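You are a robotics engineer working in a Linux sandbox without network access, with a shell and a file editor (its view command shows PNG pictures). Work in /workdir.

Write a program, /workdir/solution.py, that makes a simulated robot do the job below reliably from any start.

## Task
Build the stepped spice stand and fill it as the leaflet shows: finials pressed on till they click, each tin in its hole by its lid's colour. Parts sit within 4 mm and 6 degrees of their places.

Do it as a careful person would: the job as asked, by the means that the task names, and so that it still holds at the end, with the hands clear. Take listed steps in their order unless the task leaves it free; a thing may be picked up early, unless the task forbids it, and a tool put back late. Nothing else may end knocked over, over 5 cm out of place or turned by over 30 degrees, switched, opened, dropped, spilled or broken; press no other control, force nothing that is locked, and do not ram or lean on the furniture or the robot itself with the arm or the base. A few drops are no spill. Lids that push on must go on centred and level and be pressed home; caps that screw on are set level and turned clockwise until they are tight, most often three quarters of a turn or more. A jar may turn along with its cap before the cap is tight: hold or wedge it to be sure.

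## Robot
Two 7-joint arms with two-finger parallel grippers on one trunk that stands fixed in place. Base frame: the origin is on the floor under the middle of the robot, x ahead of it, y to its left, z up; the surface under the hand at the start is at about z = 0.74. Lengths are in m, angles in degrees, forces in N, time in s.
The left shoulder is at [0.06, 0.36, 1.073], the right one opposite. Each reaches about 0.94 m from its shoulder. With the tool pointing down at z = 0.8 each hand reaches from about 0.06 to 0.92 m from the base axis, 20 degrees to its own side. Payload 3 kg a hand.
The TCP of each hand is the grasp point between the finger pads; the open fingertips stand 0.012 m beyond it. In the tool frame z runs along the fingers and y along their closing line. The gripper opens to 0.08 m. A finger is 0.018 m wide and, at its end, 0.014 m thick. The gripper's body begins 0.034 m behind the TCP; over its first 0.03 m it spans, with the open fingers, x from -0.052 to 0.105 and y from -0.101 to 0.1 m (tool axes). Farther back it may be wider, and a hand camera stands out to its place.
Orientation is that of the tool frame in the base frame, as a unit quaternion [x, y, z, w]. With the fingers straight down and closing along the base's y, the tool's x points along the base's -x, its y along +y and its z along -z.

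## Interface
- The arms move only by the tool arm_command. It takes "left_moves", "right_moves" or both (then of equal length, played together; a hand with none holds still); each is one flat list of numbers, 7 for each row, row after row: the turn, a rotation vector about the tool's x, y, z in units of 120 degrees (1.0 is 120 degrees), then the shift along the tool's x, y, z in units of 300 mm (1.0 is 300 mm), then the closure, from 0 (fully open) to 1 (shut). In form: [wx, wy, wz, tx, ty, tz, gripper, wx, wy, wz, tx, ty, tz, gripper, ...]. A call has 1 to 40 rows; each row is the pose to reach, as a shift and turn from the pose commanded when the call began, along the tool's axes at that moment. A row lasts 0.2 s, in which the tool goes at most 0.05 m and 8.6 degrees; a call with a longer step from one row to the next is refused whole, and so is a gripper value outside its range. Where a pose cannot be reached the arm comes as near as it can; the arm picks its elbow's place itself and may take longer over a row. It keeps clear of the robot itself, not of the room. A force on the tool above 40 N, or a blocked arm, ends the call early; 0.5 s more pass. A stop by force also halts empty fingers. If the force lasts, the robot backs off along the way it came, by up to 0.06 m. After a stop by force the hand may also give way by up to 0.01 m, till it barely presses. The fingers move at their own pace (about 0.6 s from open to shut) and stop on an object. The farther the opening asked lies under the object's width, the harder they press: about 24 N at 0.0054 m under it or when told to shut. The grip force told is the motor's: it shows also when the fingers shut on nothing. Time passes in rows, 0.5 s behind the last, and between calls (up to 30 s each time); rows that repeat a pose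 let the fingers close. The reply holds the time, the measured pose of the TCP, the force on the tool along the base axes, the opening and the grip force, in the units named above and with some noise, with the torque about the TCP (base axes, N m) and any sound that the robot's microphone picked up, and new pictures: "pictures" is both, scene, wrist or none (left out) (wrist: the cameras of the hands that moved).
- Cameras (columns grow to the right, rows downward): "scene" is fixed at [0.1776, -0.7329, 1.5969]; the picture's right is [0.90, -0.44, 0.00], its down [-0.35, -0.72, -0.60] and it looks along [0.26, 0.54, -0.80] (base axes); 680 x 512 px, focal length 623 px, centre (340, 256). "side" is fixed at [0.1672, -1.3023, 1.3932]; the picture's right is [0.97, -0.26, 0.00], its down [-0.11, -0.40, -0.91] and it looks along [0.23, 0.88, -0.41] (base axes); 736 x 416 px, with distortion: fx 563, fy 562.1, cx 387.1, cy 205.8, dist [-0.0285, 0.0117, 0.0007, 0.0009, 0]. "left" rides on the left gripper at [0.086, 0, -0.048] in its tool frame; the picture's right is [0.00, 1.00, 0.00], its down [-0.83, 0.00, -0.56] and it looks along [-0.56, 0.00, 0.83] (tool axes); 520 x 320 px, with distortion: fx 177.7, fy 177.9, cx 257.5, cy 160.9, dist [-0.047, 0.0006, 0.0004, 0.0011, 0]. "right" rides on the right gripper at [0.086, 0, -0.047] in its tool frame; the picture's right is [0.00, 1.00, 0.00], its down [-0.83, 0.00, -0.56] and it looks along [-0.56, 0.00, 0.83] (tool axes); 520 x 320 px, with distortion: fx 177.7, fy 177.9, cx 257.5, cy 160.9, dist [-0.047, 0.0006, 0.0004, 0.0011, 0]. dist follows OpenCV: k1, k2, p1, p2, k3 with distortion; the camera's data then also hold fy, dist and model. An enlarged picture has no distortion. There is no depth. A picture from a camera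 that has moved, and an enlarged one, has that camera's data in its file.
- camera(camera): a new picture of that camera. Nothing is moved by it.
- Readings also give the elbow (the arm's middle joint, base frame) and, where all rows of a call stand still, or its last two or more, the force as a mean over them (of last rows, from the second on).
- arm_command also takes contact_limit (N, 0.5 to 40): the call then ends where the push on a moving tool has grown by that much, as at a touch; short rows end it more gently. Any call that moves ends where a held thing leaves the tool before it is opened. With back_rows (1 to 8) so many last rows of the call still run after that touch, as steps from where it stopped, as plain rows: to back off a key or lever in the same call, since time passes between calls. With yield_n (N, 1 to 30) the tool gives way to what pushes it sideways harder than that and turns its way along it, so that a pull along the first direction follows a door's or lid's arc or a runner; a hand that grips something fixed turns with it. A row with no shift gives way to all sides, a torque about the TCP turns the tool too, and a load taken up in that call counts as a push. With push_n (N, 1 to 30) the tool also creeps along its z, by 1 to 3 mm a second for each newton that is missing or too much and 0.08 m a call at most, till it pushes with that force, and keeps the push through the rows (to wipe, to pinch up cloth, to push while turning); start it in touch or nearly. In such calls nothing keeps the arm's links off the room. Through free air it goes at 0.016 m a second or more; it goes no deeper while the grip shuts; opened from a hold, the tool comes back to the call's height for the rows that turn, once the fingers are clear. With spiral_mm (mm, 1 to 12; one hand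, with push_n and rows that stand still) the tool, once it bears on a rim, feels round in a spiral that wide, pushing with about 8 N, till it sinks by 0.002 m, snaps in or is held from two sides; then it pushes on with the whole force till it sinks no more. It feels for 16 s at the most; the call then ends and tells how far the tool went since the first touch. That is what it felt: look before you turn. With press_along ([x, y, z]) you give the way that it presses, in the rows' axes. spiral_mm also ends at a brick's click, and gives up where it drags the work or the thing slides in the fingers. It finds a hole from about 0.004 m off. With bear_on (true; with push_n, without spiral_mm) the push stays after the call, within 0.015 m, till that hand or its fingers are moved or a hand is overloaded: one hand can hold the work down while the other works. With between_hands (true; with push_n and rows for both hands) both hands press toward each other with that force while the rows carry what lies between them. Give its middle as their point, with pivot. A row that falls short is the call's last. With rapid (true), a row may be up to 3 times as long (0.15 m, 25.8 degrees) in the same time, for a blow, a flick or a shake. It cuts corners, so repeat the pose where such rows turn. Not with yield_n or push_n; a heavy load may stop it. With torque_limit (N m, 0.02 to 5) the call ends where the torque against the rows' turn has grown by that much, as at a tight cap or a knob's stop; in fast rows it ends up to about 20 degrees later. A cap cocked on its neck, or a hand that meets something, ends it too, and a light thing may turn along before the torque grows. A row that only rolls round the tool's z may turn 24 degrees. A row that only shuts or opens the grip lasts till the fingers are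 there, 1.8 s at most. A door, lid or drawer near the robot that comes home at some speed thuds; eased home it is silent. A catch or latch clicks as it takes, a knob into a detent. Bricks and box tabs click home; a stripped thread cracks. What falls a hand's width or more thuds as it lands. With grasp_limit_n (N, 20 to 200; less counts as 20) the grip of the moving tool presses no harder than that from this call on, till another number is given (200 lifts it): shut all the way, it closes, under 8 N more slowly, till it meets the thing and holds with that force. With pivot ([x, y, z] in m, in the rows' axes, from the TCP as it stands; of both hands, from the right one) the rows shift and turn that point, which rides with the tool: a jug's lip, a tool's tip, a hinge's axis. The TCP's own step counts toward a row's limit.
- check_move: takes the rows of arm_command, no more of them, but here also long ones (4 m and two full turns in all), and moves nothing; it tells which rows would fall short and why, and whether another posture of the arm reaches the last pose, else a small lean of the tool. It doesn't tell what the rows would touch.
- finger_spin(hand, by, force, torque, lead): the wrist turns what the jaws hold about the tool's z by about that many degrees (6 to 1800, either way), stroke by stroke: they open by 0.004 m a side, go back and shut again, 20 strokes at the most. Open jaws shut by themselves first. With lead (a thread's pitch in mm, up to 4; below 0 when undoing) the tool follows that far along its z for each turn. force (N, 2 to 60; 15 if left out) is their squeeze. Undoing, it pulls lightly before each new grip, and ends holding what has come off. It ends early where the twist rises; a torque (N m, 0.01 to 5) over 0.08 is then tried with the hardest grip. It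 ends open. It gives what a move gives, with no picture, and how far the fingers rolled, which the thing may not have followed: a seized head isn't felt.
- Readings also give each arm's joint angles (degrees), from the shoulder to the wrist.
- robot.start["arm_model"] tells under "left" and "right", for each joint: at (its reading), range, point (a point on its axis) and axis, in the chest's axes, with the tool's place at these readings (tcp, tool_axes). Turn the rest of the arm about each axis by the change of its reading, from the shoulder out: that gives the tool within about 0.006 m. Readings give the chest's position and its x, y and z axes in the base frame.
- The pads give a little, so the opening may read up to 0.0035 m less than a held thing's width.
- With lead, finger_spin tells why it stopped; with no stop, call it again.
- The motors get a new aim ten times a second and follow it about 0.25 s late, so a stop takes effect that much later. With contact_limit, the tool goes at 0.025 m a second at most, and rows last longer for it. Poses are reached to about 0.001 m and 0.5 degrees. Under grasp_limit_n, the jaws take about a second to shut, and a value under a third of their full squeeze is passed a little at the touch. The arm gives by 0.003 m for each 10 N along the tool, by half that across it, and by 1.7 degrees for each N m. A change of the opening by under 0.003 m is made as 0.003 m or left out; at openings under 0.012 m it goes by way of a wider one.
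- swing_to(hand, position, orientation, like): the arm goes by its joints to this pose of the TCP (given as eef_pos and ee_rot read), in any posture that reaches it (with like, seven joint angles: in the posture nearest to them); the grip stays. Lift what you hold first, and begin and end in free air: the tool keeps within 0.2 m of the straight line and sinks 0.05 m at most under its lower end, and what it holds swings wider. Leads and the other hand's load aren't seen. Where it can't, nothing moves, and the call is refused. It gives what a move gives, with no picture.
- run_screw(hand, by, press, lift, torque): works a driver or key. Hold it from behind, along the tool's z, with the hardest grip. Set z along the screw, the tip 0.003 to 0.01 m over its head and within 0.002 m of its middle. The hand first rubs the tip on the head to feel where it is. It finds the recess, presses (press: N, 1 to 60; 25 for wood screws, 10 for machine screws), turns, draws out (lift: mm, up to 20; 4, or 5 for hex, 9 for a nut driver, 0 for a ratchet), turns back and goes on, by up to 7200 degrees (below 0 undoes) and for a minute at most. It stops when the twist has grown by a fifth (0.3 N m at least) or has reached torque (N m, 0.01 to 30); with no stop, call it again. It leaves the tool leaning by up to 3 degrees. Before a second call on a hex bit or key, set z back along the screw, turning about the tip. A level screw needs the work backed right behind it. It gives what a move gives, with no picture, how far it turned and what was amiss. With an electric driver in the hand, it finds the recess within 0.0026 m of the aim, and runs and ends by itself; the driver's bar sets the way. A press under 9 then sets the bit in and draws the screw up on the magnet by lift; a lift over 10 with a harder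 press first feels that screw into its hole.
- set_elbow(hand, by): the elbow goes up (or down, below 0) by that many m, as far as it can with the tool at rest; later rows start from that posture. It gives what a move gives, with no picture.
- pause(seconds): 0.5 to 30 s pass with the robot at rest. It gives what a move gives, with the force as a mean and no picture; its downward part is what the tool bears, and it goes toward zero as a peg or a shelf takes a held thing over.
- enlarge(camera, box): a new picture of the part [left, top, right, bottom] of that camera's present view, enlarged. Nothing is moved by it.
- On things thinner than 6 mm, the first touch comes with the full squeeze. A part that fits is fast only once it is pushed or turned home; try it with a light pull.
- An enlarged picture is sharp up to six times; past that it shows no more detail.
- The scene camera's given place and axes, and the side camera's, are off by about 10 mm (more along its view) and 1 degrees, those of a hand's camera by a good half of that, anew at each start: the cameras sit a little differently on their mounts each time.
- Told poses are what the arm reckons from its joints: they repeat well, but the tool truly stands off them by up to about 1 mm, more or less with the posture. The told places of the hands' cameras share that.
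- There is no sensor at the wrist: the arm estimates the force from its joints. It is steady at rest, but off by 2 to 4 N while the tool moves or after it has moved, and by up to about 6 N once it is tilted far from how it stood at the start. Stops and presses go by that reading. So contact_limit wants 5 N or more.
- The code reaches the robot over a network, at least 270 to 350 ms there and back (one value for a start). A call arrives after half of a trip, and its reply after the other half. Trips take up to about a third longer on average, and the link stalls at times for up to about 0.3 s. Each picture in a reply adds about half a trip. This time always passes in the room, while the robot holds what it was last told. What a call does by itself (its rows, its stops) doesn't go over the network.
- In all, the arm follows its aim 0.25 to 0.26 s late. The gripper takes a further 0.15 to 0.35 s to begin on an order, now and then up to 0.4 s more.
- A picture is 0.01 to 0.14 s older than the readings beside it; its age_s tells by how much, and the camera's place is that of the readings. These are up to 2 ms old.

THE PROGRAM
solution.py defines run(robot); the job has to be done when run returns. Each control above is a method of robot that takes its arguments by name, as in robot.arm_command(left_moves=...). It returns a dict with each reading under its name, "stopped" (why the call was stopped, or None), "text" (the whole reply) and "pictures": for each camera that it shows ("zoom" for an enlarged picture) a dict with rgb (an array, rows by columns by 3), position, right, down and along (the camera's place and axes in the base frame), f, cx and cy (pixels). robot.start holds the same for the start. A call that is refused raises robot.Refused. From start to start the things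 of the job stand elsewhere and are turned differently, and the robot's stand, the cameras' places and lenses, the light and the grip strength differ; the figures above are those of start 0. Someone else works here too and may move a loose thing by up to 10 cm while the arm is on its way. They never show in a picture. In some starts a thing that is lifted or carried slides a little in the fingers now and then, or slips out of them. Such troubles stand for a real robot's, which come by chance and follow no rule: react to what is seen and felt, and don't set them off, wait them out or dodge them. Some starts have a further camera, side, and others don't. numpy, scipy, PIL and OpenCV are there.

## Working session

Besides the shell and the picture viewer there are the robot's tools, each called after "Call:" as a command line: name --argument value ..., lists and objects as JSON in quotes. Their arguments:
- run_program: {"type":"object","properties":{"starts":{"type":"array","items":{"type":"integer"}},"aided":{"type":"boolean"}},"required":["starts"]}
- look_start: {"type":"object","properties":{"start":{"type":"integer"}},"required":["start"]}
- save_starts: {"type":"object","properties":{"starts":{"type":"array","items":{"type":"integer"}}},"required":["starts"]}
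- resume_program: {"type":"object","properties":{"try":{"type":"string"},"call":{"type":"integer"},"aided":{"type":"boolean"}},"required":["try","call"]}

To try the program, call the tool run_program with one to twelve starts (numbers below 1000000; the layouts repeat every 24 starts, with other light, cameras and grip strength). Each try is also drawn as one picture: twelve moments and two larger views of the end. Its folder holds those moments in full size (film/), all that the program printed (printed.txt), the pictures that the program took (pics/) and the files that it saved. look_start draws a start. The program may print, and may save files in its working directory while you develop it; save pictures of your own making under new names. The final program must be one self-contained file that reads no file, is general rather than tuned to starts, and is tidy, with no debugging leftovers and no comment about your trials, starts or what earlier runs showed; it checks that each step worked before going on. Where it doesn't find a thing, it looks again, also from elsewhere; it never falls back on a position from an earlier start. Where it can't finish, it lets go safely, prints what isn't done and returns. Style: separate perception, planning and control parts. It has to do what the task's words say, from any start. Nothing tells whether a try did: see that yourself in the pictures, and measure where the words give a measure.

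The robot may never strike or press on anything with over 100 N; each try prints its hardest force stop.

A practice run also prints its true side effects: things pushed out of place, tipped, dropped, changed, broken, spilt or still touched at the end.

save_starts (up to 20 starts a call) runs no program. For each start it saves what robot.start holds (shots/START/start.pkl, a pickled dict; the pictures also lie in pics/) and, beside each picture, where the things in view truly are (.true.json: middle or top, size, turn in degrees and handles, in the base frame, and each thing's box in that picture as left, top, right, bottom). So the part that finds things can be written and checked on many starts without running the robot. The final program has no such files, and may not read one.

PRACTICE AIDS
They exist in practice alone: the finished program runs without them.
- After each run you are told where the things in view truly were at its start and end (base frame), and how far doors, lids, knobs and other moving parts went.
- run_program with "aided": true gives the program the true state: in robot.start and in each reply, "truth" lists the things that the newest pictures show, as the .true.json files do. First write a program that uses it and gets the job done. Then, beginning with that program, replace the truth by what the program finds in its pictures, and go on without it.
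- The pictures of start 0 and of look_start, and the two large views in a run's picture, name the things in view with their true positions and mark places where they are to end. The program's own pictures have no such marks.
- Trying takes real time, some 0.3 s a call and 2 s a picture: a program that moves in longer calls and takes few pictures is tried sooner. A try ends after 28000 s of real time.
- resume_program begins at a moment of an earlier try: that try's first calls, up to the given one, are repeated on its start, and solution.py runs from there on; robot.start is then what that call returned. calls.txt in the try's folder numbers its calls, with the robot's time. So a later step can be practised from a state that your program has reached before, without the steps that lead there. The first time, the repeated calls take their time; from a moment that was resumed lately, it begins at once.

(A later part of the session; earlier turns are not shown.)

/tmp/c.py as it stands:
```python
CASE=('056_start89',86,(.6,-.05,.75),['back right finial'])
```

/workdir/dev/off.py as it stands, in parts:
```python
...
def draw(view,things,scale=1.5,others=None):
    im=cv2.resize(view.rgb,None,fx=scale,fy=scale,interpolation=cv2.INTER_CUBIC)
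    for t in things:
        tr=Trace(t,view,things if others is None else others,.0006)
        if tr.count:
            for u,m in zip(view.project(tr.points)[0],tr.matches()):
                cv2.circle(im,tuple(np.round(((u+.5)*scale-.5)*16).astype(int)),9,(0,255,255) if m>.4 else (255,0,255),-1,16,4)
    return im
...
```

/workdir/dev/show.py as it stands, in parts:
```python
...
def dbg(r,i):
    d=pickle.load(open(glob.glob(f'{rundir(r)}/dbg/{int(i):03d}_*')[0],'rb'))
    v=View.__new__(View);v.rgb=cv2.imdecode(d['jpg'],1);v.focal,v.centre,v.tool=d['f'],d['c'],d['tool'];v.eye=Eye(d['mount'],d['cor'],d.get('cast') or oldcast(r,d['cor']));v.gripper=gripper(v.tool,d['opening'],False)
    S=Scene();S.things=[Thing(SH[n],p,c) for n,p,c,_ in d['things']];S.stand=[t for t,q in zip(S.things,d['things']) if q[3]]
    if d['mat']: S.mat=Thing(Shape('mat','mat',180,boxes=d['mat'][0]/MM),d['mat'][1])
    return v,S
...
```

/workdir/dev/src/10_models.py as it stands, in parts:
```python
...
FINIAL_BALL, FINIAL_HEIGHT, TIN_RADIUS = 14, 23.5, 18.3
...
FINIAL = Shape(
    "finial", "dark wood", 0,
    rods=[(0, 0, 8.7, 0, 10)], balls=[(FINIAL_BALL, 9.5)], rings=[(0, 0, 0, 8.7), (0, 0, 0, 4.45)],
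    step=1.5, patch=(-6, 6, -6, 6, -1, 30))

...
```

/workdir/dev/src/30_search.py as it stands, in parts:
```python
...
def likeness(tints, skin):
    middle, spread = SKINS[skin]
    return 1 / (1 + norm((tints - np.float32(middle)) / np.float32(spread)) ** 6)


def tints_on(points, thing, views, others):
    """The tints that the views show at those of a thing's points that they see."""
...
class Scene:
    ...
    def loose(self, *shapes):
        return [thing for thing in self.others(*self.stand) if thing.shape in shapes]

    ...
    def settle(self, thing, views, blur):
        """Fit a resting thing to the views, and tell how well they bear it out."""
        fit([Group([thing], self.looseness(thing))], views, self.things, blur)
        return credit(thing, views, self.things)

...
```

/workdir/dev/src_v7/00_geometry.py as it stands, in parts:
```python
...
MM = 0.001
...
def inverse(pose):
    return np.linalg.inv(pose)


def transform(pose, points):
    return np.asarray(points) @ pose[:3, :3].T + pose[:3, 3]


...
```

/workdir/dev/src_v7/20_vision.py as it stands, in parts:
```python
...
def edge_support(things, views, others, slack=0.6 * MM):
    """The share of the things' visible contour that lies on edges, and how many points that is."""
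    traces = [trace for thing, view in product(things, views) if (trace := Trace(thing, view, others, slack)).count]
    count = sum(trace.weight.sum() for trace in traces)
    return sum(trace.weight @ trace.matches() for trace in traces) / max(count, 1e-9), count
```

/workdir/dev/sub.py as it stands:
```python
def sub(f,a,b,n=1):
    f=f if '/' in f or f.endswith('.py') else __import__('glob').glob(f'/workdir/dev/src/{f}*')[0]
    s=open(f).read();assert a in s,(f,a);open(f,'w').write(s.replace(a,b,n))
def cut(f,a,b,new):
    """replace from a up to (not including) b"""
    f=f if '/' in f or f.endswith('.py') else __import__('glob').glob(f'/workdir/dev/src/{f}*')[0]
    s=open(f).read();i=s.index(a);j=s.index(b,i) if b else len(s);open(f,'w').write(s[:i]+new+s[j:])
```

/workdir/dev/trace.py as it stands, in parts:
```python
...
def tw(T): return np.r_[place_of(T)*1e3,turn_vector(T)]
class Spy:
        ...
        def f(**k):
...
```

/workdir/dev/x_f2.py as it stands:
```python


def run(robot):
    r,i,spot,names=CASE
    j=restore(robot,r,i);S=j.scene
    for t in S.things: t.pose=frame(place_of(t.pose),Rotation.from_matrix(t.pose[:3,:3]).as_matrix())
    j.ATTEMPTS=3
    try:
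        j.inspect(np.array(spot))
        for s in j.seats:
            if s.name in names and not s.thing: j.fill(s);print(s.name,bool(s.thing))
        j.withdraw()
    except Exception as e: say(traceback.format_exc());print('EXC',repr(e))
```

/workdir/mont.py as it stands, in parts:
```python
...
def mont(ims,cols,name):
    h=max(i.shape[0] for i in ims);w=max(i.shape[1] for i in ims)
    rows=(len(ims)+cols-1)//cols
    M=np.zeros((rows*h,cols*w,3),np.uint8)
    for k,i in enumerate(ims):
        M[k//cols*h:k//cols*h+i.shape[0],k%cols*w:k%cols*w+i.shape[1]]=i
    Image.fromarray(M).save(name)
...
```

View /tmp/a.png

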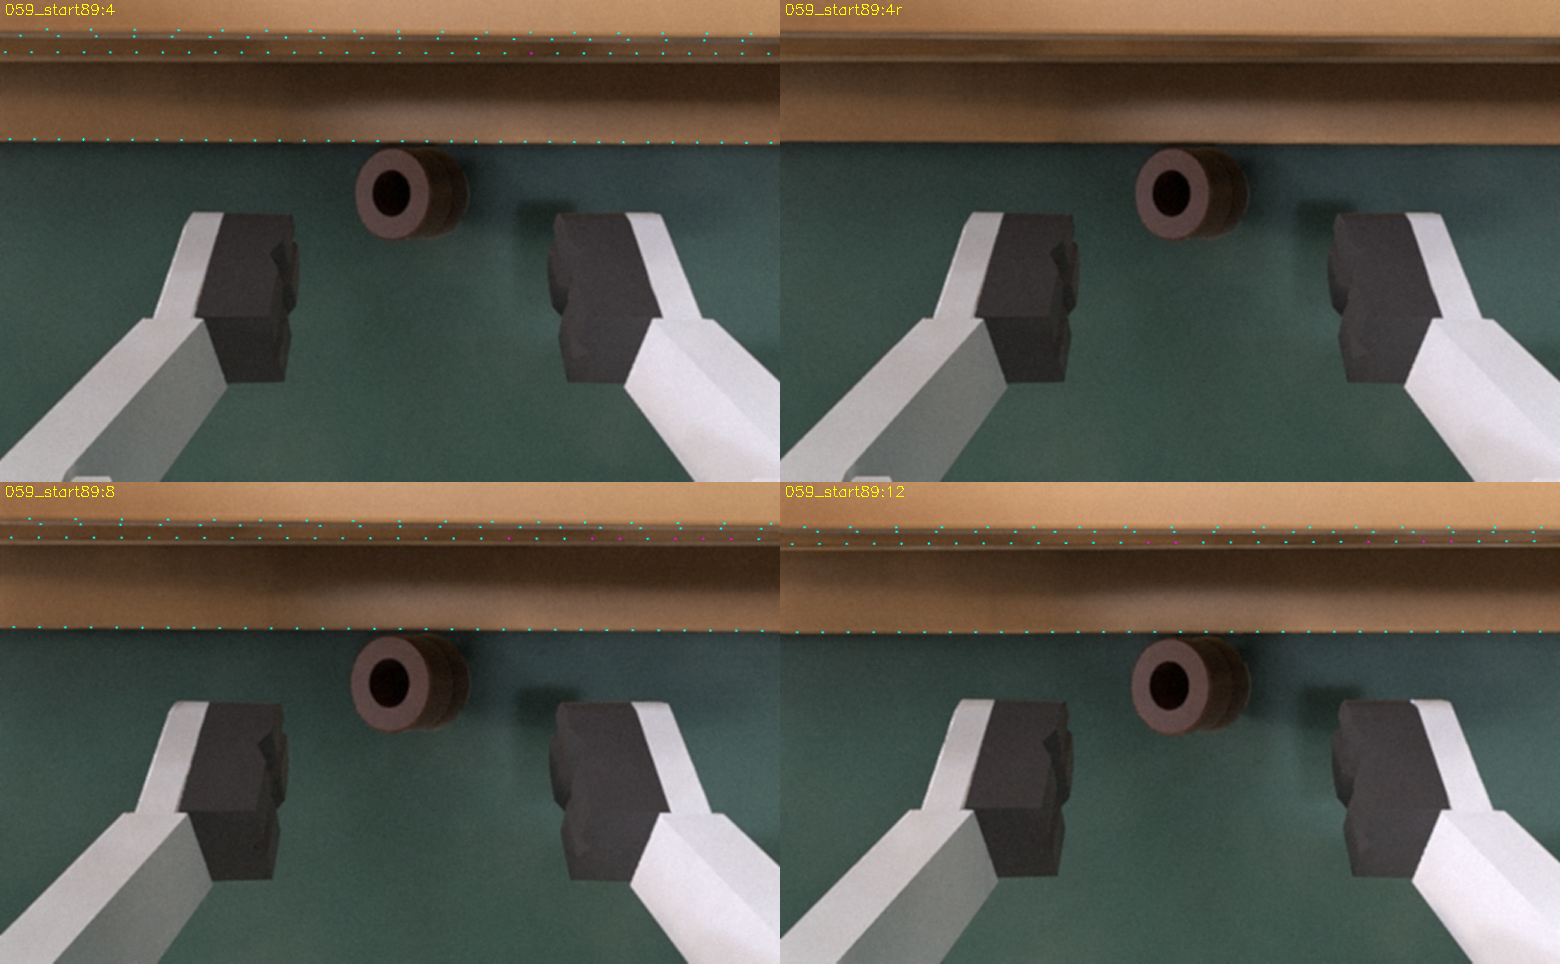

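```bash
cd /workdir/dev; cat src/20_vision.py; cat > /tmp/x.py <<'EOF'
from reg import *
r='059_start89';ims=[]
for a,b in((1,4),(5,8),(9,12)):
    S=dbg(r,a)[1];v=dbg(r,b)[0];f=S.loose(FINIAL)[0];p0=f.pose
    ims.append(draw(v,[f],2,S.things)[200:500,300:750])
    c=S.settle(f,[v],3*MM);t=tints_on(transform(f.pose,FINIAL.skin_points),f,[v],S.things)
    print(c,edge_support([f],[v],S.things),len(t),likeness(t,'dark wood').round(1),np.median(t,axis=0),tw(inverse(p0)@f.pose),t[:8])
    ims.append(draw(v,[f],2,S.things)[200:500,300:750])
mont(ims,2,'/tmp/a.png')
EOF
./py /tmp/x.py
```

```text
# ======================================================================================
# Perception: pictures, and fitting models to their edges
# ======================================================================================

def camera_pose(picture):
    axes = np.column_stack([picture["right"], picture["down"], picture["along"]])
    return frame(picture["position"], Rotation.from_matrix(axes).as_matrix())


@dataclass(eq=False)
class Eye:
    """A hand's camera: its told mount, how its true mount differs from that, and its colour cast."""
    mount: np.ndarray
    correction: np.ndarray = field(default_factory=frame)
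    cast: tuple = (0.0, 0.0, 0.0)

    def tint(self, rgb):
        """Colours as (red over green, blue over green, brightness), all logarithms, with the cast taken out."""
        logs = np.log(np.concatenate([rgb, rgb.mean(axis=-1, keepdims=True)], axis=-1) + 6)
        return logs[..., [0, 2, 3]] - logs[..., 1:2] * np.float32([1, 1, 0]) - np.float32(self.cast)


class View:
    """An enlarged picture from a hand's camera."""

    def __init__(self, picture, eye, opening):
        self.rgb, self.eye = picture["rgb"], eye
        self.focal, self.centre = picture["f"], np.array([picture["cx"], picture["cy"]]) - 0.5
        self.tool = camera_pose(picture) @ inverse(eye.mount)
        self.gripper = gripper(self.tool, opening, whole=False)

    @property
    def pose(self):
        return self.tool @ self.eye.mount @ self.eye.correction

    @cached_property
    def smooth(self):
        return cv2.GaussianBlur(self.rgb, (0, 0), 0.7)

    @cached_property
    def coarse(self):
        return cv2.GaussianBlur(self.smooth, (0, 0), self.focal / 400)

    @cached_property
    def slopes(self):
        """The change of colour from column to column and from row to row, in 64ths."""
        smooth = cv2.GaussianBlur(np.float32(self.rgb), (0, 0), 0.7)
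        return [np.int16(cv2.Sobel(smooth, -1, dx, 1 - dx, ksize=3, scale=8)) for dx in (1, 0)]

    @cached_property
    def grain(self):
        """The slope from which on a change of colour counts as an edge."""
        return max(128.0, 1.5 * float(np.median(np.hypot(*map(norm, self.slopes)))))

    def project(self, points):
        """Pixels and depths of points, and which of them fall into the picture."""
        local = transform(inverse(self.pose), points)
        depth = np.maximum(local[..., 2], 0.01)
        pixels = self.focal * local[..., :2] / depth[..., None] + self.centre
        within = (pixels > 3).all(axis=-1) & (pixels < np.array(self.rgb.shape[1::-1]) - 4).all(axis=-1)
        return pixels, depth, within & (local[..., 2] > 0.01)

    def sees(self, points, thing, others):
        """Which of a thing's points are in the picture and not hidden by it, by others or by the hand."""
        seen, eye = self.project(points)[2], place_of(self.pose)
        blockers = [(thing, 0.3 * MM), (self.gripper, -1.5 * MM)] + [(other, 0.1 * MM) for other in others]
        sight = thing.middle - eye
        for rank, (blocker, shrink) in enumerate(blockers):
            offset = blocker.middle - eye
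            miss = norm(offset - np.clip(offset @ sight / (sight @ sight), 0, 1) * sight)
            if seen.any() and miss < blocker.shape.radius + thing.shape.radius and (rank == 0 or blocker is not thing):
                seen[seen] = ~blocker.hides(points[seen], eye, shrink)
        return seen

    def mask(self, things):
        """The pixels that the hand and the things' boxes cover."""
        mask = np.zeros(self.rgb.shape[:2], np.uint8)
        for thing in [self.gripper, *things]:
            for box in thing.shape.boxes:
                corners = np.array(list(product(*(box.reshape(3, 2) + (-2 * MM, 2 * MM)))))
                pixels = self.project(transform(thing.pose, corners))[0]
                cv2.fillConvexPoly(mask, cv2.convexHull(pixels.round().astype(np.int32)), 255)
        return mask

    @staticmethod
    def sample(image, pixels):
        grid = np.atleast_3d(pixels) if pixels.ndim == 3 else pixels[None]
        values = cv2.remap(image, grid.astype(np.float32), None, cv2.INTER_LINEAR, borderMode=cv2.BORDER_REPLICATE)
        return np.float32(values if pixels.ndim == 3 else values[0])

    def edges_across(self, pixels, normals, reach):
        """Offsets and strengths (0 to 1) of the edges that cross each normal within `reach` pixels."""
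        step = 0.5 if reach < 8 else 1.0
        offsets = step * np.arange(-int(reach / step) - 2, int(reach / step) + 3)
        ways = np.c_[-normals[:, 1], normals[:, 0]]
        line = pixels[:, None] + offsets[:, None] * normals[:, None]
        lines = [line + k * ways[:, None] for k in (-1.5, 0, 1.5)]
        gx, gy = (sum(self.sample(slope, line) for line in lines) / 3 for slope in self.slopes)
        across = norm(gx * normals[:, 0, None, None] + gy * normals[:, 1, None, None])
        along = norm(gx * ways[:, 0, None, None] + gy * ways[:, 1, None, None])
        before, here, after = across[:, :-2], across[:, 1:-1], across[:, 2:]
        peak = (here > before) & (here >= after)
        bend = np.minimum(before - 2 * here + after, -1e-6)
        place = offsets[1:-1] + step * np.clip(0.5 * (before - after) / bend, -1, 1)
        sharp = np.maximum(here - 1.5 * along[:, 1:-1], 0)
        strongest = cv2.dilate(here, np.ones((1, int(6 / step) + 1), np.uint8)) + 1e-6
        return place, peak * sharp ** 2 / (sharp ** 2 + self.grain ** 2) * np.minimum(2 * here / strongest, 1) ** 2


class Trace:
    """A thing's visible contour in one view, with the picture's edges near it."""

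    def __init__(self, thing, view, others, blur):
        points, ways = thing.shape.contour(transform(inverse(thing.pose), place_of(view.pose)))
        points, ways = transform(thing.pose, points), ways @ thing.pose[:3, :3].T
        pixels, depth, _ = view.project(points)
        strides = (view.project(points + 0.1 * MM * ways)[0] - pixels) * thing.shape.step / (0.1 * MM)
        seen = view.sees(points, thing, others)
        self.view, self.points, self.count = view, points[seen], int(seen.sum())
        if self.count:
            self.normals = unit(strides[seen]) @ [[0, 1], [-1, 0]]
            self.weight = np.minimum(norm(strides[seen]) / 3, 1)
            self.blur = np.clip(blur * view.focal / depth[seen], 0.6, 30)
            self.offsets, self.strengths = view.edges_across(pixels[seen], self.normals, 2.5 * self.blur.max())

    def rates(self):
        """How far each point moves along its normal, in pixels, for a metre along the base's axes."""
        pose = self.view.pose
        local = transform(inverse(pose), self.points)
        rates = np.c_[self.normals, -(self.normals * local[:, :2]).sum(axis=1) / local[:, 2]]
        return (rates * self.view.focal / local[:, 2:]) @ pose[:3, :3].T

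    def jacobian(self, axes):
        """Pixel motion for a shift along and a turn (radians) about the given axes."""
        rates = self.rates()
        return np.c_[rates @ axes[:3, :3], np.cross(self.points - place_of(axes), rates) @ axes[:3, :3]]

    def pull(self, moved):
        """Where the nearby edges draw each point, and how firmly, once the points have moved so far."""
        share = self.strengths * np.exp(-0.5 * ((self.offsets - moved[:, None]) / self.blur[:, None]) ** 2)
        total = share.sum(axis=1) + 1e-9
        return (share * self.offsets).sum(axis=1) / total, self.weight * total / (total + 0.15) / (2 * self.blur) ** 2

    def matches(self):
        return (self.strengths * (np.abs(self.offsets) < np.maximum(self.blur, 1.2)[:, None])).max(axis=1)


@dataclass
class Group:
    """Things that move as one in a fit, within `spread` (3 shifts in mm, 3 turns) along `axes`."""
    things: list
    spread: tuple
    axes: np.ndarray = None


def stiffness(spread):
    return 1 / np.r_[np.array(spread[:3]) * MM, np.radians(spread[3:])] ** 2


def small_motion(twist):
    return frame(twist[:3]) @ turn(*np.degrees(twist[3:]))


def fit(groups, views, others, blur, eye=None):
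    """Move the groups, and with `eye` that camera's mount, till their contours lie on the pictures' edges.

    `blur` is about how far off they may be; it is narrowed step by step.
    """
    members = [thing for group in groups for thing in group.things]
    scene = members + [other for other in others if other not in members]
    axes = [frame(group.things[0].middle) if group.axes is None else group.axes for group in groups]
    springs = np.concatenate([stiffness(group.spread) for group in groups] + [stiffness((6, 6, 12, 1, 1, 1))])
    total = np.zeros(len(springs))
    for width in np.r_[np.geomspace(blur, 0.25 * MM, 2 + int(np.log(blur / (0.25 * MM)) / 0.55)), 0.2 * MM]:
        traces, rows = [], []
        for k, group in enumerate(groups):
            for thing, view in product(group.things, views):
                trace = Trace(thing, view, scene, width)
                if trace.count:
                    row = np.zeros((trace.count, len(springs)))
                    row[:, 6 * k:6 * k + 6] = trace.jacobian(axes[k])
                    if view.eye is eye:
                        row[:, -6:] = -trace.jacobian(view.pose)
                    traces.append(trace)
                    rows.append(row)
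        step = np.zeros(len(springs))
        for _ in range(5):
            matrix, vector = np.diag(springs), -springs * total
            for trace, row in zip(traces, rows):
                target, firmness = trace.pull(row @ step)
                matrix = matrix + row.T @ (row * firmness[:, None])
                vector = vector + row.T @ (target * firmness)
            step = np.linalg.solve(matrix, vector)
        total += step
        for k, group in enumerate(groups):
            motion = small_motion(step[6 * k:6 * k + 6])
            for thing in group.things:
                thing.pose = axes[k] @ motion @ inverse(axes[k]) @ thing.pose
            axes[k] = frame(place_of(axes[k] @ motion), axes[k][:3, :3])
        if eye:
            eye.correction = eye.correction @ small_motion(step[-6:])


def edge_support(things, views, others, slack=0.6 * MM):
    """The share of the things' visible contour that lies on edges, and how many points that is."""
    traces = [trace for thing, view in product(things, views) if (trace := Trace(thing, view, others, slack)).count]
    count = sum(trace.weight.sum() for trace in traces)
    return sum(trace.weight @ trace.matches() for trace in traces) / max(count, 1e-9), count

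0.39518598033744096 (np.float64(0.8924670429033197), np.float64(92.14268272138281)) 35 [0.  0.  0.  0.  0.  0.6 0.  0.6 0.  0.  0.  0.  0.9 0.  0.9 0.6 0.7 0.  0.  0.  0.  0.  0.  0.  0.  0.6 0.  0.  0.1 0.9 0.  0.  0.1 0.  0. ] [ 0.416 -0.173  2.565] [-0.769 -1.138  1.992 -0.341  0.071  0.013] [[ 0.331  0.009  2.079]
 [ 0.175 -0.242  2.197]
 [ 0.485 -0.173  2.639]
 [ 0.562 -0.214  2.485]
 [ 0.61  -0.109  2.428]
 [ 0.203 -0.02   4.322]
 [ 0.513  0.009  2.159]
 [ 0.208 -0.019  4.352]]
0.42575546914586204 (np.float64(0.8939655617352338), np.float64(92.7019425461931)) 33 [0.  0.  0.  0.  0.  0.7 0.  1.  0.  0.  0.  0.  0.6 0.  0.7 0.9 0.8 0.  0.  0.  0.  0.  0.  0.  0.  0.9 0.  0.  0.7 0.  0.  0.  0. ] [ 0.342 -0.192  2.59 ] [ 0.5    0.831  1.418 -0.46   1.86  -0.002] [[ 0.454 -0.253  2.686]
 [ 0.521 -0.192  2.565]
 [ 0.311 -0.096  2.398]
 [ 0.311 -0.096  2.398]
 [ 0.616 -0.214  2.512]
 [ 0.219 -0.033  4.352]
 [ 0.534 -0.396  2.615]
 [ 0.239 -0.086  4.258]]
0.3874481727655183 (np.float64(0.8847987942756745), np.float64(92.7622097920389)) 33 [0.  0.  0.  0.  0.  0.5 0.  1.  0.  0.  0.  0.  0.6 0.  0.6 0.9 0.7 0.  0.  0.  0.  0.  0.  0.  0.  0.6 0.  0.  0.5 0.  0.  0.  0. ] [ 0.485 -0.109  2.639] [ 0.59   1.098  1.757  0.424  1.35  -0.   ] [[ 0.534 -0.279  2.639]
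 [ 0.667 -0.214  2.539]
 [ 0.416 -0.109  2.335]
 [ 0.293 -0.124  2.159]
 [ 0.625 -0.279  2.686]
 [ 0.223 -0.017  4.439]
 [ 0.513 -0.433  2.752]
 [ 0.241 -0.093  4.344]]
```

View /tmp/a.png

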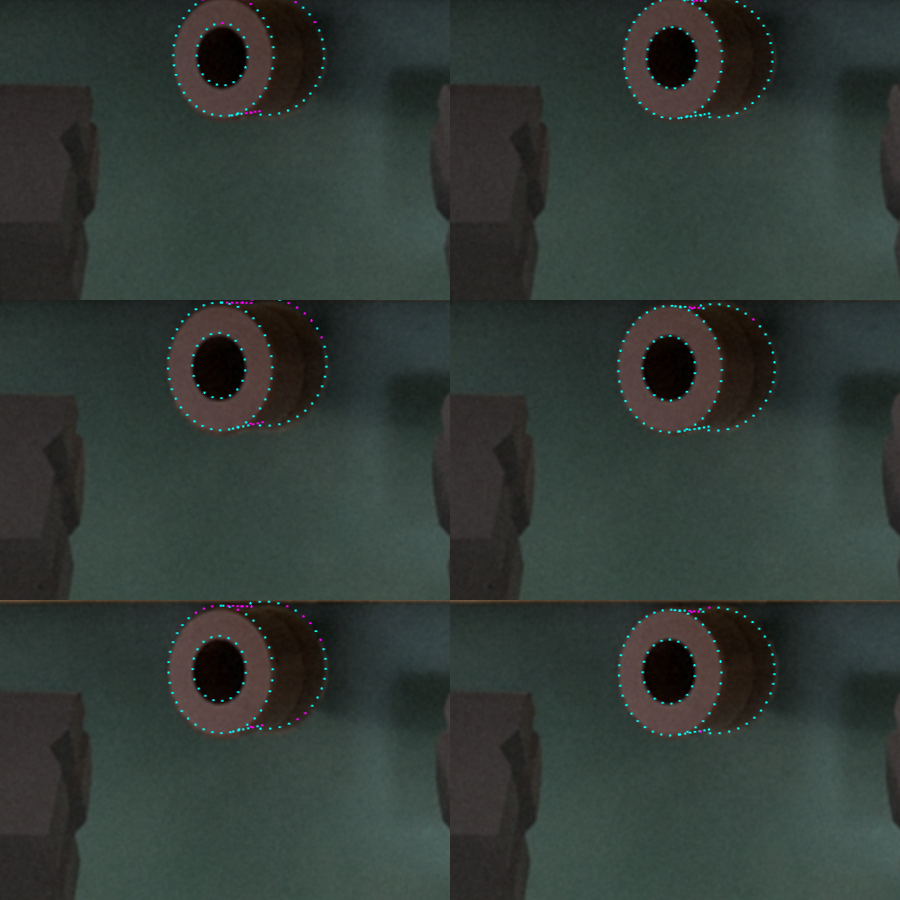

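```bash
cd /workdir/dev; cat regf.py; nproc; ls /tmp/*.txt | head -20; cat > /tmp/ed.py <<'EOF'
from sub import *
sub('10','''    rods=[(0, 0, 8.7, 0, 10)], balls=[(FINIAL_BALL, 9.5)], rings=[(0, 0, 0, 8.7), (0, 0, 0, 4.45)],
    step=1.5, patch=(-6, 6, -6, 6, -1, 30))''','''    rods=[(0, 0, 8.7, 0, 10)], balls=[(FINIAL_BALL, 9.5)], bores=[(0, 0, 4.45, -9, 3)],
    rings=[(0, 0, 0, 8.7), (0, 0, 0, 4.45)], step=1.5, patch=(-7, 7, -7, 7, -1, 30))''')
EOF
./py /tmp/ed.py; ./py /tmp/x.py | grep -v "^ \[" | cut -c1-100
```

```text
"""regf.py out k/n : redo saved inspections in which a finial was missing"""
from reg import *
C=[c for c in cases('02[1-9]*,03*,04*') if 'finial' in c[4] or any(n[0]=='finial' for n in c[3])]
k,n=map(int,sys.argv[2].split('/'));print(len(C))
with open(sys.argv[1],'w') as f:
    for run,i,spot,new,miss in C[k::n]:
        try: V=[dbg(run,k)[0] for k in range(i,i+3)];S=dbg(run,i)[1];ortho(S)
        except Exception as e: continue
        new=[x for x in new if x[0]=='finial']
        for _,p,_ in new: S.things.remove(min((t for t in S.things if t.name=='finial'),key=lambda t:norm(t.middle*1e3-p)))
        b=list(S.things);t0=time.time();S.find(FINIAL,TopView(V,spot,(0.19,0.22)));got=[t for t in S.things if t not in b]
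        same=len(got)==len(new) and all(any(norm(t.middle*1e3-p)<4 and abs(lean_of(t.pose)-l)<15 for _,p,l in new) for t in got)
        print(run,i,'same' if same else 'DIFF',f'{time.time()-t0:.0f}s',[((t.middle*1e3).round().tolist(),round(lean_of(t.pose)),round(float(credit(t,V,S.things)),2)) for t in got],'' if same else ('was',new),file=f,flush=True)
2
/tmp/b2_0.txt
/tmp/b2_1.txt
/tmp/m1.txt
/tmp/m2.txt
/tmp/m3.txt
/tmp/mem.txt
/tmp/p0.txt
/tmp/p1.txt
/tmp/r0.txt
/tmp/r0a.txt
/tmp/r0b.txt
/tmp/r1.txt
/tmp/r1a.txt
/tmp/r1b.txt
0.8924670429033197 (np.float64(0.8924670429033197), np.float64(92.14268272138281)) 41 [1.  0.6 0.9 0
0.8939655617352338 (np.float64(0.8939655617352338), np.float64(92.7019425461931)) 40 [0.8 1.  1.  0.
0.8847987942756745 (np.float64(0.8847987942756745), np.float64(92.7622097920389)) 39 [0.9 1.  0.6 0.
```

```bash
cd /workdir/dev; grep -A3 "^FINIAL = " src_v7/10_models.py; ls -lt /tmp/*.txt | head; ./build.sh resume.py /tmp/c.py x_f2.py; (python3 regf.py /tmp/f3_0.txt 0/2 >/dev/null 2>&1 &) ; (python3 regf.py /tmp/f3_1.txt 1/2 > /dev/null 2>&1 &)
```

```text
FINIAL = Shape(
    "finial", "dark wood", 0,
    rods=[(0, 0, 8.7, 0, 10)], balls=[(FINIAL_BALL, 9.5)], rings=[(0, 0, 0, 8.7)], step=1.5,
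    patch=(-10, 10, -10, 10, 19, 30))
-rw-r--r-- 1 agent agent 3153 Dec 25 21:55 /tmp/r1.txt
-rw-r--r-- 1 agent agent 3280 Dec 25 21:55 /tmp/r0.txt
-rw-r--r-- 1 agent agent 8828 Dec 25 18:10 /tmp/b2_1.txt
-rw-r--r-- 1 agent agent 7505 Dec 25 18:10 /tmp/b2_0.txt
-rw-r--r-- 1 agent agent  397 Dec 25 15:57 /tmp/mem.txt
-rw-r--r-- 1 agent agent 6134 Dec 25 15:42 /tmp/r1a.txt
-rw-r--r-- 1 agent agent 5788 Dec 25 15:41 /tmp/r1b.txt
-rw-r--r-- 1 agent agent  700 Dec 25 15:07 /tmp/p0.txt
-rw-r--r-- 1 agent agent  629 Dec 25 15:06 /tmp/p1.txt
-rw-r--r-- 1 agent agent 4391 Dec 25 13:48 /tmp/r0b.txt
2188 ../solution.py
```

Call:
resume_program --try "056_start89" --call 217

```text
start 89: the program ran to its end; ended at 676 s after 160 calls; force stops 0; side effects: none; picture: runs/060_start89/film.png
truly, at the start (base frame, m): rack plinth middle [0.514, -0.045, 0.769], turned -90.0 degrees; stepped side middle [0.504, -0.245, 0.799], turned -90.0 degrees; stepped side middle [0.504, -0.295, 0.799], turned -90.0 degrees; riser block middle [0.686, -0.415, 0.769], turned 157.0 degrees; holed rail middle [0.647, -0.045, 0.756], turned -90.0 degrees; holed rail middle [0.757, -0.044, 0.756], turned 84.0 degrees; basil tin middle [0.665, 0.168, 0.792], turned -105.0 degrees; caraway tin middle [0.519, 0.268, 0.792], turned 93.0 degrees; chilli tin middle [0.591, 0.256, 0.792], turned -125.0 degrees; fennel tin middle [0.737, 0.207, 0.792], turned -13.0 degrees; juniper tin middle [0.444, 0.255, 0.792], turned -31.0 degrees; mace tin middle [0.597, 0.168, 0.792], turned -71.0 degrees; mustard tin middle [0.762, 0.337, 0.758], turned -180.0 degrees; nigella tin middle [0.461, 0.168, 0.792], turned -88.0 degrees; sesame tin middle [0.705, 0.289, 0.78], turned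 165.0 degrees; sumac tin middle [0.529, 0.168, 0.792], turned -105.0 degrees
truly, at the end (base frame, m): rack plinth middle [0.513, -0.045, 0.769], turned -90.0 degrees; stepped side middle [0.513, -0.181, 0.807], turned -90.0 degrees; stepped side middle [0.513, 0.093, 0.807], turned -90.0 degrees; riser block middle [0.544, -0.044, 0.789], turned -90.0 degrees; holed rail middle [0.482, -0.044, 0.806], turned 90.0 degrees; holed rail middle [0.543, -0.044, 0.841], turned 90.0 degrees; basil tin middle [0.665, 0.168, 0.792], turned -105.0 degrees; caraway tin middle [0.519, 0.268, 0.792], turned 93.0 degrees; chilli tin middle [0.591, 0.256, 0.792], turned -125.0 degrees; fennel tin middle [0.737, 0.207, 0.792], turned -13.0 degrees; juniper tin middle [0.444, 0.255, 0.792], turned -31.0 degrees; mace tin middle [0.597, 0.168, 0.792], turned -71.0 degrees; mustard tin middle [0.762, 0.337, 0.758], turned -180.0 degrees; nigella tin middle [0.461, 0.168, 0.792], turned -88.0 degrees; sesame tin middle [0.705, 0.289, 0.78], turned 165.0 degrees; sumac tin middle [0.529, 0.168, 0.792], turned -105.0 degrees
back right finial: the finial isn't where it was
back right finial: no way to bring the back right finial to its place
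back right finial: no way to bring the back right finial to its place
back right finial False
```

```bash
cd /workdir/dev; grep -v "    arm" ../runs/060_start89/trace.txt | cut -c1-200; sed -n 1,45p ../runs/060_start89/trace.txt | cut -c1-180; python3 show.py 060_start89 4 5 6 7 8 9
```

```text
 420.9 c1    pau r 1 [0 0 0] {'seconds': 0.5} -> [544.2  92.5 902. ] F [1.1, 0.1, -2.9] w 0.024 0.1 q [13, 36, 34, 100, -25, 52, -32]
 429.1 c7 INSPECT [ 0.6  -0.05] gone [] new [] missing {} #1
 429.1 c9 TAKE finial right 6.1 [ 8.25  0.   15.5 ] at [599.3  -48.93 763.66] lean 0 0 30
 439.6 c11 TROUBLE take the finial isn't where it was
 446.9 c17 INSPECT [ 0.6  -0.05] gone [] new [('finial', [599.0, -49.0, 765.0], 149)] missing {} #5
 446.9 c19 TAKE finial right 6.4 [ 8.25  0.   15.5 ] at [598.92 -49.17 764.56] lean 149 0 30
 462.4 c23 TOOK finial moved [ 0.72  0.9   1.75 -0.64  2.11 -0.02] cr 0.87  #8
 471.9 c28 SETDOWN
 479.5 c34 INSPECT [ 0.62 -0.29] gone [] new [] missing {} #9
 479.5 c36 TAKE finial right 1.4 [ 3.62  0.   15.5 ] at [ 610.74 -297.04  763.35] lean 178 60 45
 490.4 c40 TOOK finial moved [ 1.02 -0.36 -0.17 -2.27 -3.26 -0.05] cr 0.93  #12
 498.7 c45 SETDOWN
 506.0 c51 INSPECT [ 0.65 -0.29] gone [] new [] missing {} #13
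 506.0 c53 TAKE finial right 2.0 [-4.88  0.   15.5 ] at [ 651.56 -296.57  763.45] lean 179 45 45
 516.5 c57 TOOK finial moved [ 0.77  0.28 -0.11 -0.64 -0.23  0.04] cr 0.94  #16
 524.7 c62 SETDOWN
 533.2 c68 INSPECT [ 0.61 -0.32] gone [] new [] missing {} #17
 533.2 c70 TAKE finial right 2.4 [ 3.62  0.   15.5 ] at [ 612.77 -315.42  763.56] lean 179 45 45
 544.0 c74 TOOK finial moved [ 1.09 -0.65  0.74 -2.42 -0.62  0.1 ] cr 0.88  #20
 552.2 c79 SETDOWN
 559.4 c85 INSPECT [ 0.65 -0.29] gone [] new [] missing {} #21
 559.4 c85 TROUBLE bring no way to bring the back right finial to its place
 566.9 c91 INSPECT [ 0.51 -0.05] gone [] new [] missing {} #25
 566.9 c93 TAKE finial right 2.8 [ 4.88  0.   15.5 ] at [ 652.28 -296.88  763.88] lean 180 30 45
 578.5 c97 TOOK finial moved [ 0.09 -0.17 -0.49 -0.28  1.64 -0.02] cr 0.93  #28
 587.0 c102 SETDOWN
 594.4 c108 INSPECT [ 0.67 -0.25] gone [] new [] missing {} #29
 594.4 c110 TAKE finial right 3.3 [-4.88  0.   15.5 ] at [ 671.63 -256.25  763.23] lean 178 60 45
 605.2 c114 TOOK finial moved [ 0.41  0.27 -0.3  -0.89 -2.68 -0.06] cr 0.94  #32
 613.3 c119 SETDOWN
 620.9 c125 INSPECT [ 0.69 -0.3 ] gone [] new [] missing {} #33
 620.9 c127 TAKE finial right 3.7 [ 4.88  0.   15.5 ] at [ 691.79 -295.91  763.05] lean 177 45 45
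 631.1 c131 TOOK finial moved [ 0.83 -0.28 -0.5  -1.72 -3.05 -0.06] cr 0.78  #36
 639.0 c136 SETDOWN
 646.4 c142 INSPECT [ 0.69 -0.33] gone [] new [] missing {} #37
 646.4 c144 TAKE finial right 4.1 [ 3.62  0.   15.5 ] at [ 691.81 -336.63  763.62] lean 179 45 60
 656.0 c148 TOOK finial moved [ 1.29 -0.25  0.71 -1.72 -1.81 -0.03] cr 0.87  #40
 664.2 c153 SETDOWN
 671.9 c159 INSPECT [ 0.67 -0.27] gone [] new [] missing {} #41
 671.9 c159 TROUBLE bring no way to bring the back right finial to its place
 420.9 c1    pau r 1 [0 0 0] {'seconds': 0.5} -> [544.2  92.5 902. ] F [1.1, 0.1, -2.9] w 0.024 0.1 q [13, 36, 34, 100, -25, 52, -32]
 424.6 c2    arm r 14 [ 231.9  -22.5 -158. ]  -> [ 567.  -139.2 1059.9] F [0.1, -1.1, 0.0] w 0.024 0.1 q [0, 12, 24, 103, 2, 82, 23]
 426.8 c4    arm r 4 [-88.4  76.8 -29. ]  -> [ 659.5  -62.3 1060.3] F [-0.3, -1.2, -1.7] w 0.024 0.2 q [9, 37, 23, 67, -5, 94, 30]
 429.1 c6    arm r 5 [ 88.2 103.3  28.7]  -> [ 566.5   40.6 1060.7] F [1.9, -2.0, 1.6] w 0.024 0.0 q [15, 30, 26, 79, -1, 87, 40]
 429.1 c7 INSPECT [ 0.6  -0.05] gone [] new [] missing {} #1
 429.1 c9 TAKE finial right 6.1 [ 8.25  0.   15.5 ] at [599.3  -48.93 763.66] lean 0 0 30
 439.6 c10    arm r 8 [-117.7  -90.   229.9]  -> [607.7 -49.6 804.7] F [0.7, -1.0, 1.1] w 0.04 0.2 q [11, 64, 22, 61, -1, 96, 29]
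 439.6 c11 TROUBLE take the finial isn't where it was
 442.5 c12    arm r 8 [ 201.3  -89.1 -161.8]  -> [ 567.  -137.9 1060.3] F [0.5, -1.8, -0.8] w 0.04 0.0 q [-1, 13, 24, 103, 2, 82, 23]
 444.7 c14    arm r 4 [-88.3  76.6 -28.8]  -> [ 659.5  -61.2 1060.4] F [0.0, -1.9, 0.3] w 0.04 0.0 q [9, 37, 23, 67, -5, 94, 30]
 446.9 c16    arm r 5 [ 88.6 103.3  28.9]  -> [ 565.7   41.7 1060. ] F [2.3, -2.4, -1.3] w 0.04 0.2 q [13, 31, 29, 80, -3, 87, 41]
 446.9 c17 INSPECT [ 0.6  -0.05] gone [] new [('finial', [599.0, -49.0, 765.0], 149)] missing {} #5
 446.9 c19 TAKE finial right 6.4 [ 8.25  0.   15.5 ] at [598.92 -49.17 764.56] lean 149 0 30
 457.7 c20    arm r 7 [-116.4  -89.9  225. ]  -> [607.5 -47.9 810.1] F [3.1, 0.1, 0.6] w 0.04 0.0 q [11, 63, 22, 62, -1, 96, 29]
 460.8 c22    arm r 9 [-29.8  -0.1  31.2] {'contact_limit': 10} -> [608.6 -48.1 767.8] F [1.8, -2.3, 1.1] w 0.04 0.0 q [12, 68, 21, 58, -2, 94, 28]
 462.4 c23    arm r 2 [0. 0. 0.]  -> [609.1 -48.3 767.9] F [2.1, -2.1, 2.4] w 0.018 29.2 q [12, 68, 21, 58, -2, 94, 28]
 462.4 c23 TOOK finial moved [ 0.72  0.9   1.75 -0.64  2.11 -0.02] cr 0.87  #8
 465.5 c24    arm r 11 [   6.1 -243.5  -22. ]  -> [ 618.1 -292.   787.6] F [1.9, -0.4, 0.1] w 0.018 29.2 q [-3, 52, 18, 84, -25, 89, -5]
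 468.4 c25    arm r 13 [-20.6  -0.   22.1] {'contact_limit': 7} -> [ 619.2 -291.1  767.6] F [2.6, 0.6, 1.5] w 0.018 28.7 q [-2, 54, 18, 83, -25, 88, -5] stopped in row 11 (right ha
 470.1 c26    arm r 2 [-0.  0. -0.]  -> [ 619.3 -291.2  767.6] F [2.6, 0.5, 1.7] w 0.028 0.0 q [-2, 54, 18, 83, -25, 88, -5]
 471.9 c27    arm r 5 [ 31.2  -0.  -34.5]  -> [ 618.6 -291.6  814.2] F [1.6, -2.1, 1.3] w 0.028 0.2 q [-3, 49, 18, 85, -24, 90, -6]
 471.9 c28 SETDOWN
 475.0 c29    arm r 9 [ 219.   -61.6 -133.7]  -> [ 585.9 -381.7 1059.9] F [1.4, -0.9, -0.2] w 0.028 0.0 q [-18, 8, 17, 108, -2, 83, 0]
 477.2 c31    arm r 5 [-113.9   91.   -37.1]  -> [ 706.1 -290.7 1059.9] F [0.3, -2.5, 0.7] w 0.028 0.1 q [-7, 33, 18, 72, -7, 94, 10]
 479.5 c33    arm r 5 [114.4  89.9  37. ]  -> [ 585.8 -200.7 1060.3] F [1.2, -0.7, 0.7] w 0.028 0.1 q [-6, 12, 23, 103, 0, 83, 17]
 479.5 c34 INSPECT [ 0.62 -0.29] gone [] new [] missing {} #9
 479.5 c36 TAKE finial right 1.4 [ 3.62  0.   15.5 ] at [ 610.74 -297.04  763.35] lean 178 60 45
 485.9 c37    arm r 10 [-104.2  -93.   234. ]  -> [ 612.3 -293.2  805.7] F [3.5, -0.5, -1.4] w 0.04 0.1 q [-14, 30, 20, 122, -26, 35, -34]
 488.8 c39    arm r 8 [-3.3 -0.6 37.3] {'contact_limit': 10} -> [ 613.4 -293.8  767.6] F [1.7, -0.4, -1.0] w 0.04 0.0 q [-12, 35, 18, 120, -28, 32, -32]
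 490.4 c40    arm r 2 [0. 0. 0.]  -> [ 613.5 -293.8  767.7] F [1.7, -0.4, -1.0] w 0.018 28.8 q [-12, 35, 18, 120, -28, 32, -32]
 490.4 c40 TOOK finial moved [ 1.02 -0.36 -0.17 -2.27 -3.26 -0.05] cr 0.93  #12
 492.6 c41    arm r 6 [-19.2 -35.  -21.2]  -> [ 653.9 -293.4  787. ] F [1.0, -2.4, -0.9] w 0.018 29.3 q [-10, 37, 17, 112, -22, 38, -23]
 495.5 c42    arm r 12 [-2.7  0.1 29.7] {'contact_limit': 7} -> [ 653.9 -292.8  766.9] F [0.9, 0.7, 1.3] w 0.018 29.4 q [-9, 40, 16, 111, -23, 37, -22] stopped in row 10 (right han
 497.1 c43    arm r 2 [-0.  0.  0.]  -> [ 653.9 -292.9  766.9] F [0.9, 0.4, 1.0] w 0.028 0.1 q [-9, 40, 16, 111, -23, 37, -22]
 498.7 c44    arm r 4 [  3.8   0.  -42.5]  -> [ 654.1 -292.6  809.3] F [1.2, -0.7, -0.7] w 0.028 0.1 q [-10, 35, 18, 112, -21, 40, -24]
 498.7 c45 SETDOWN
 501.6 c46    arm r 8 [ 109.2  -39.2 -242.2]  -> [ 619.7 -383.1 1060.2] F [0.9, -1.5, -0.8] w 0.028 0.1 q [-15, 14, 14, 100, -4, 84, 0]
 503.7 c48    arm r 4 [-96.2  88.6 -30.9]  -> [ 721.  -294.5 1059.5] F [0.9, -2.4, 0.4] w 0.028 0.1 q [-5, 36, 16, 66, -6, 96, 9]
 506.0 c50    arm r 5 [95.4 92.1 30.7]  -> [ 620.5 -202.  1060.2] F [0.7, -1.0, -0.7] w 0.028 0.0 q [-3, 18, 19, 94, -1, 86, 17]
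 506.0 c51 INSPECT [ 0.65 -0.29] gone [] new [] missing {} #13
 506.0 c53 TAKE finial right 2.0 [-4.88  0.   15.5 ] at [ 651.56 -296.57  763.45] lean 179 45 45
 512.0 c54    arm r 9 [-104.9  -97.8  234. ]  -> [ 648.3 -300.1  805.7] F [1.9, -3.1, -1.2] w 0.04 0.1 q [-20, 33, 23, 125, -6, 14, -40]
 514.9 c56    arm r 8 [ 9.3 -0.7 36.1] {'contact_limit': 10} -> [ 648.6 -301.1  768.2] F [0.5, -3.8, -0.6] w 0.04 0.1 q [-18, 38, 20, 123, -8, 10, -40]
 516.5 c57    arm r 2 [0. 0. 0.]  -> [ 648.6 -301.   768.3] F [0.7, -3.8, -0.5] w 0.018 29.0 q [-18, 38, 20, 123, -8, 10, -40]
 516.5 c57 TOOK finial moved [ 0.77  0.28 -0.11 -0.64 -0.23  0.04] cr 0.94  #16
```

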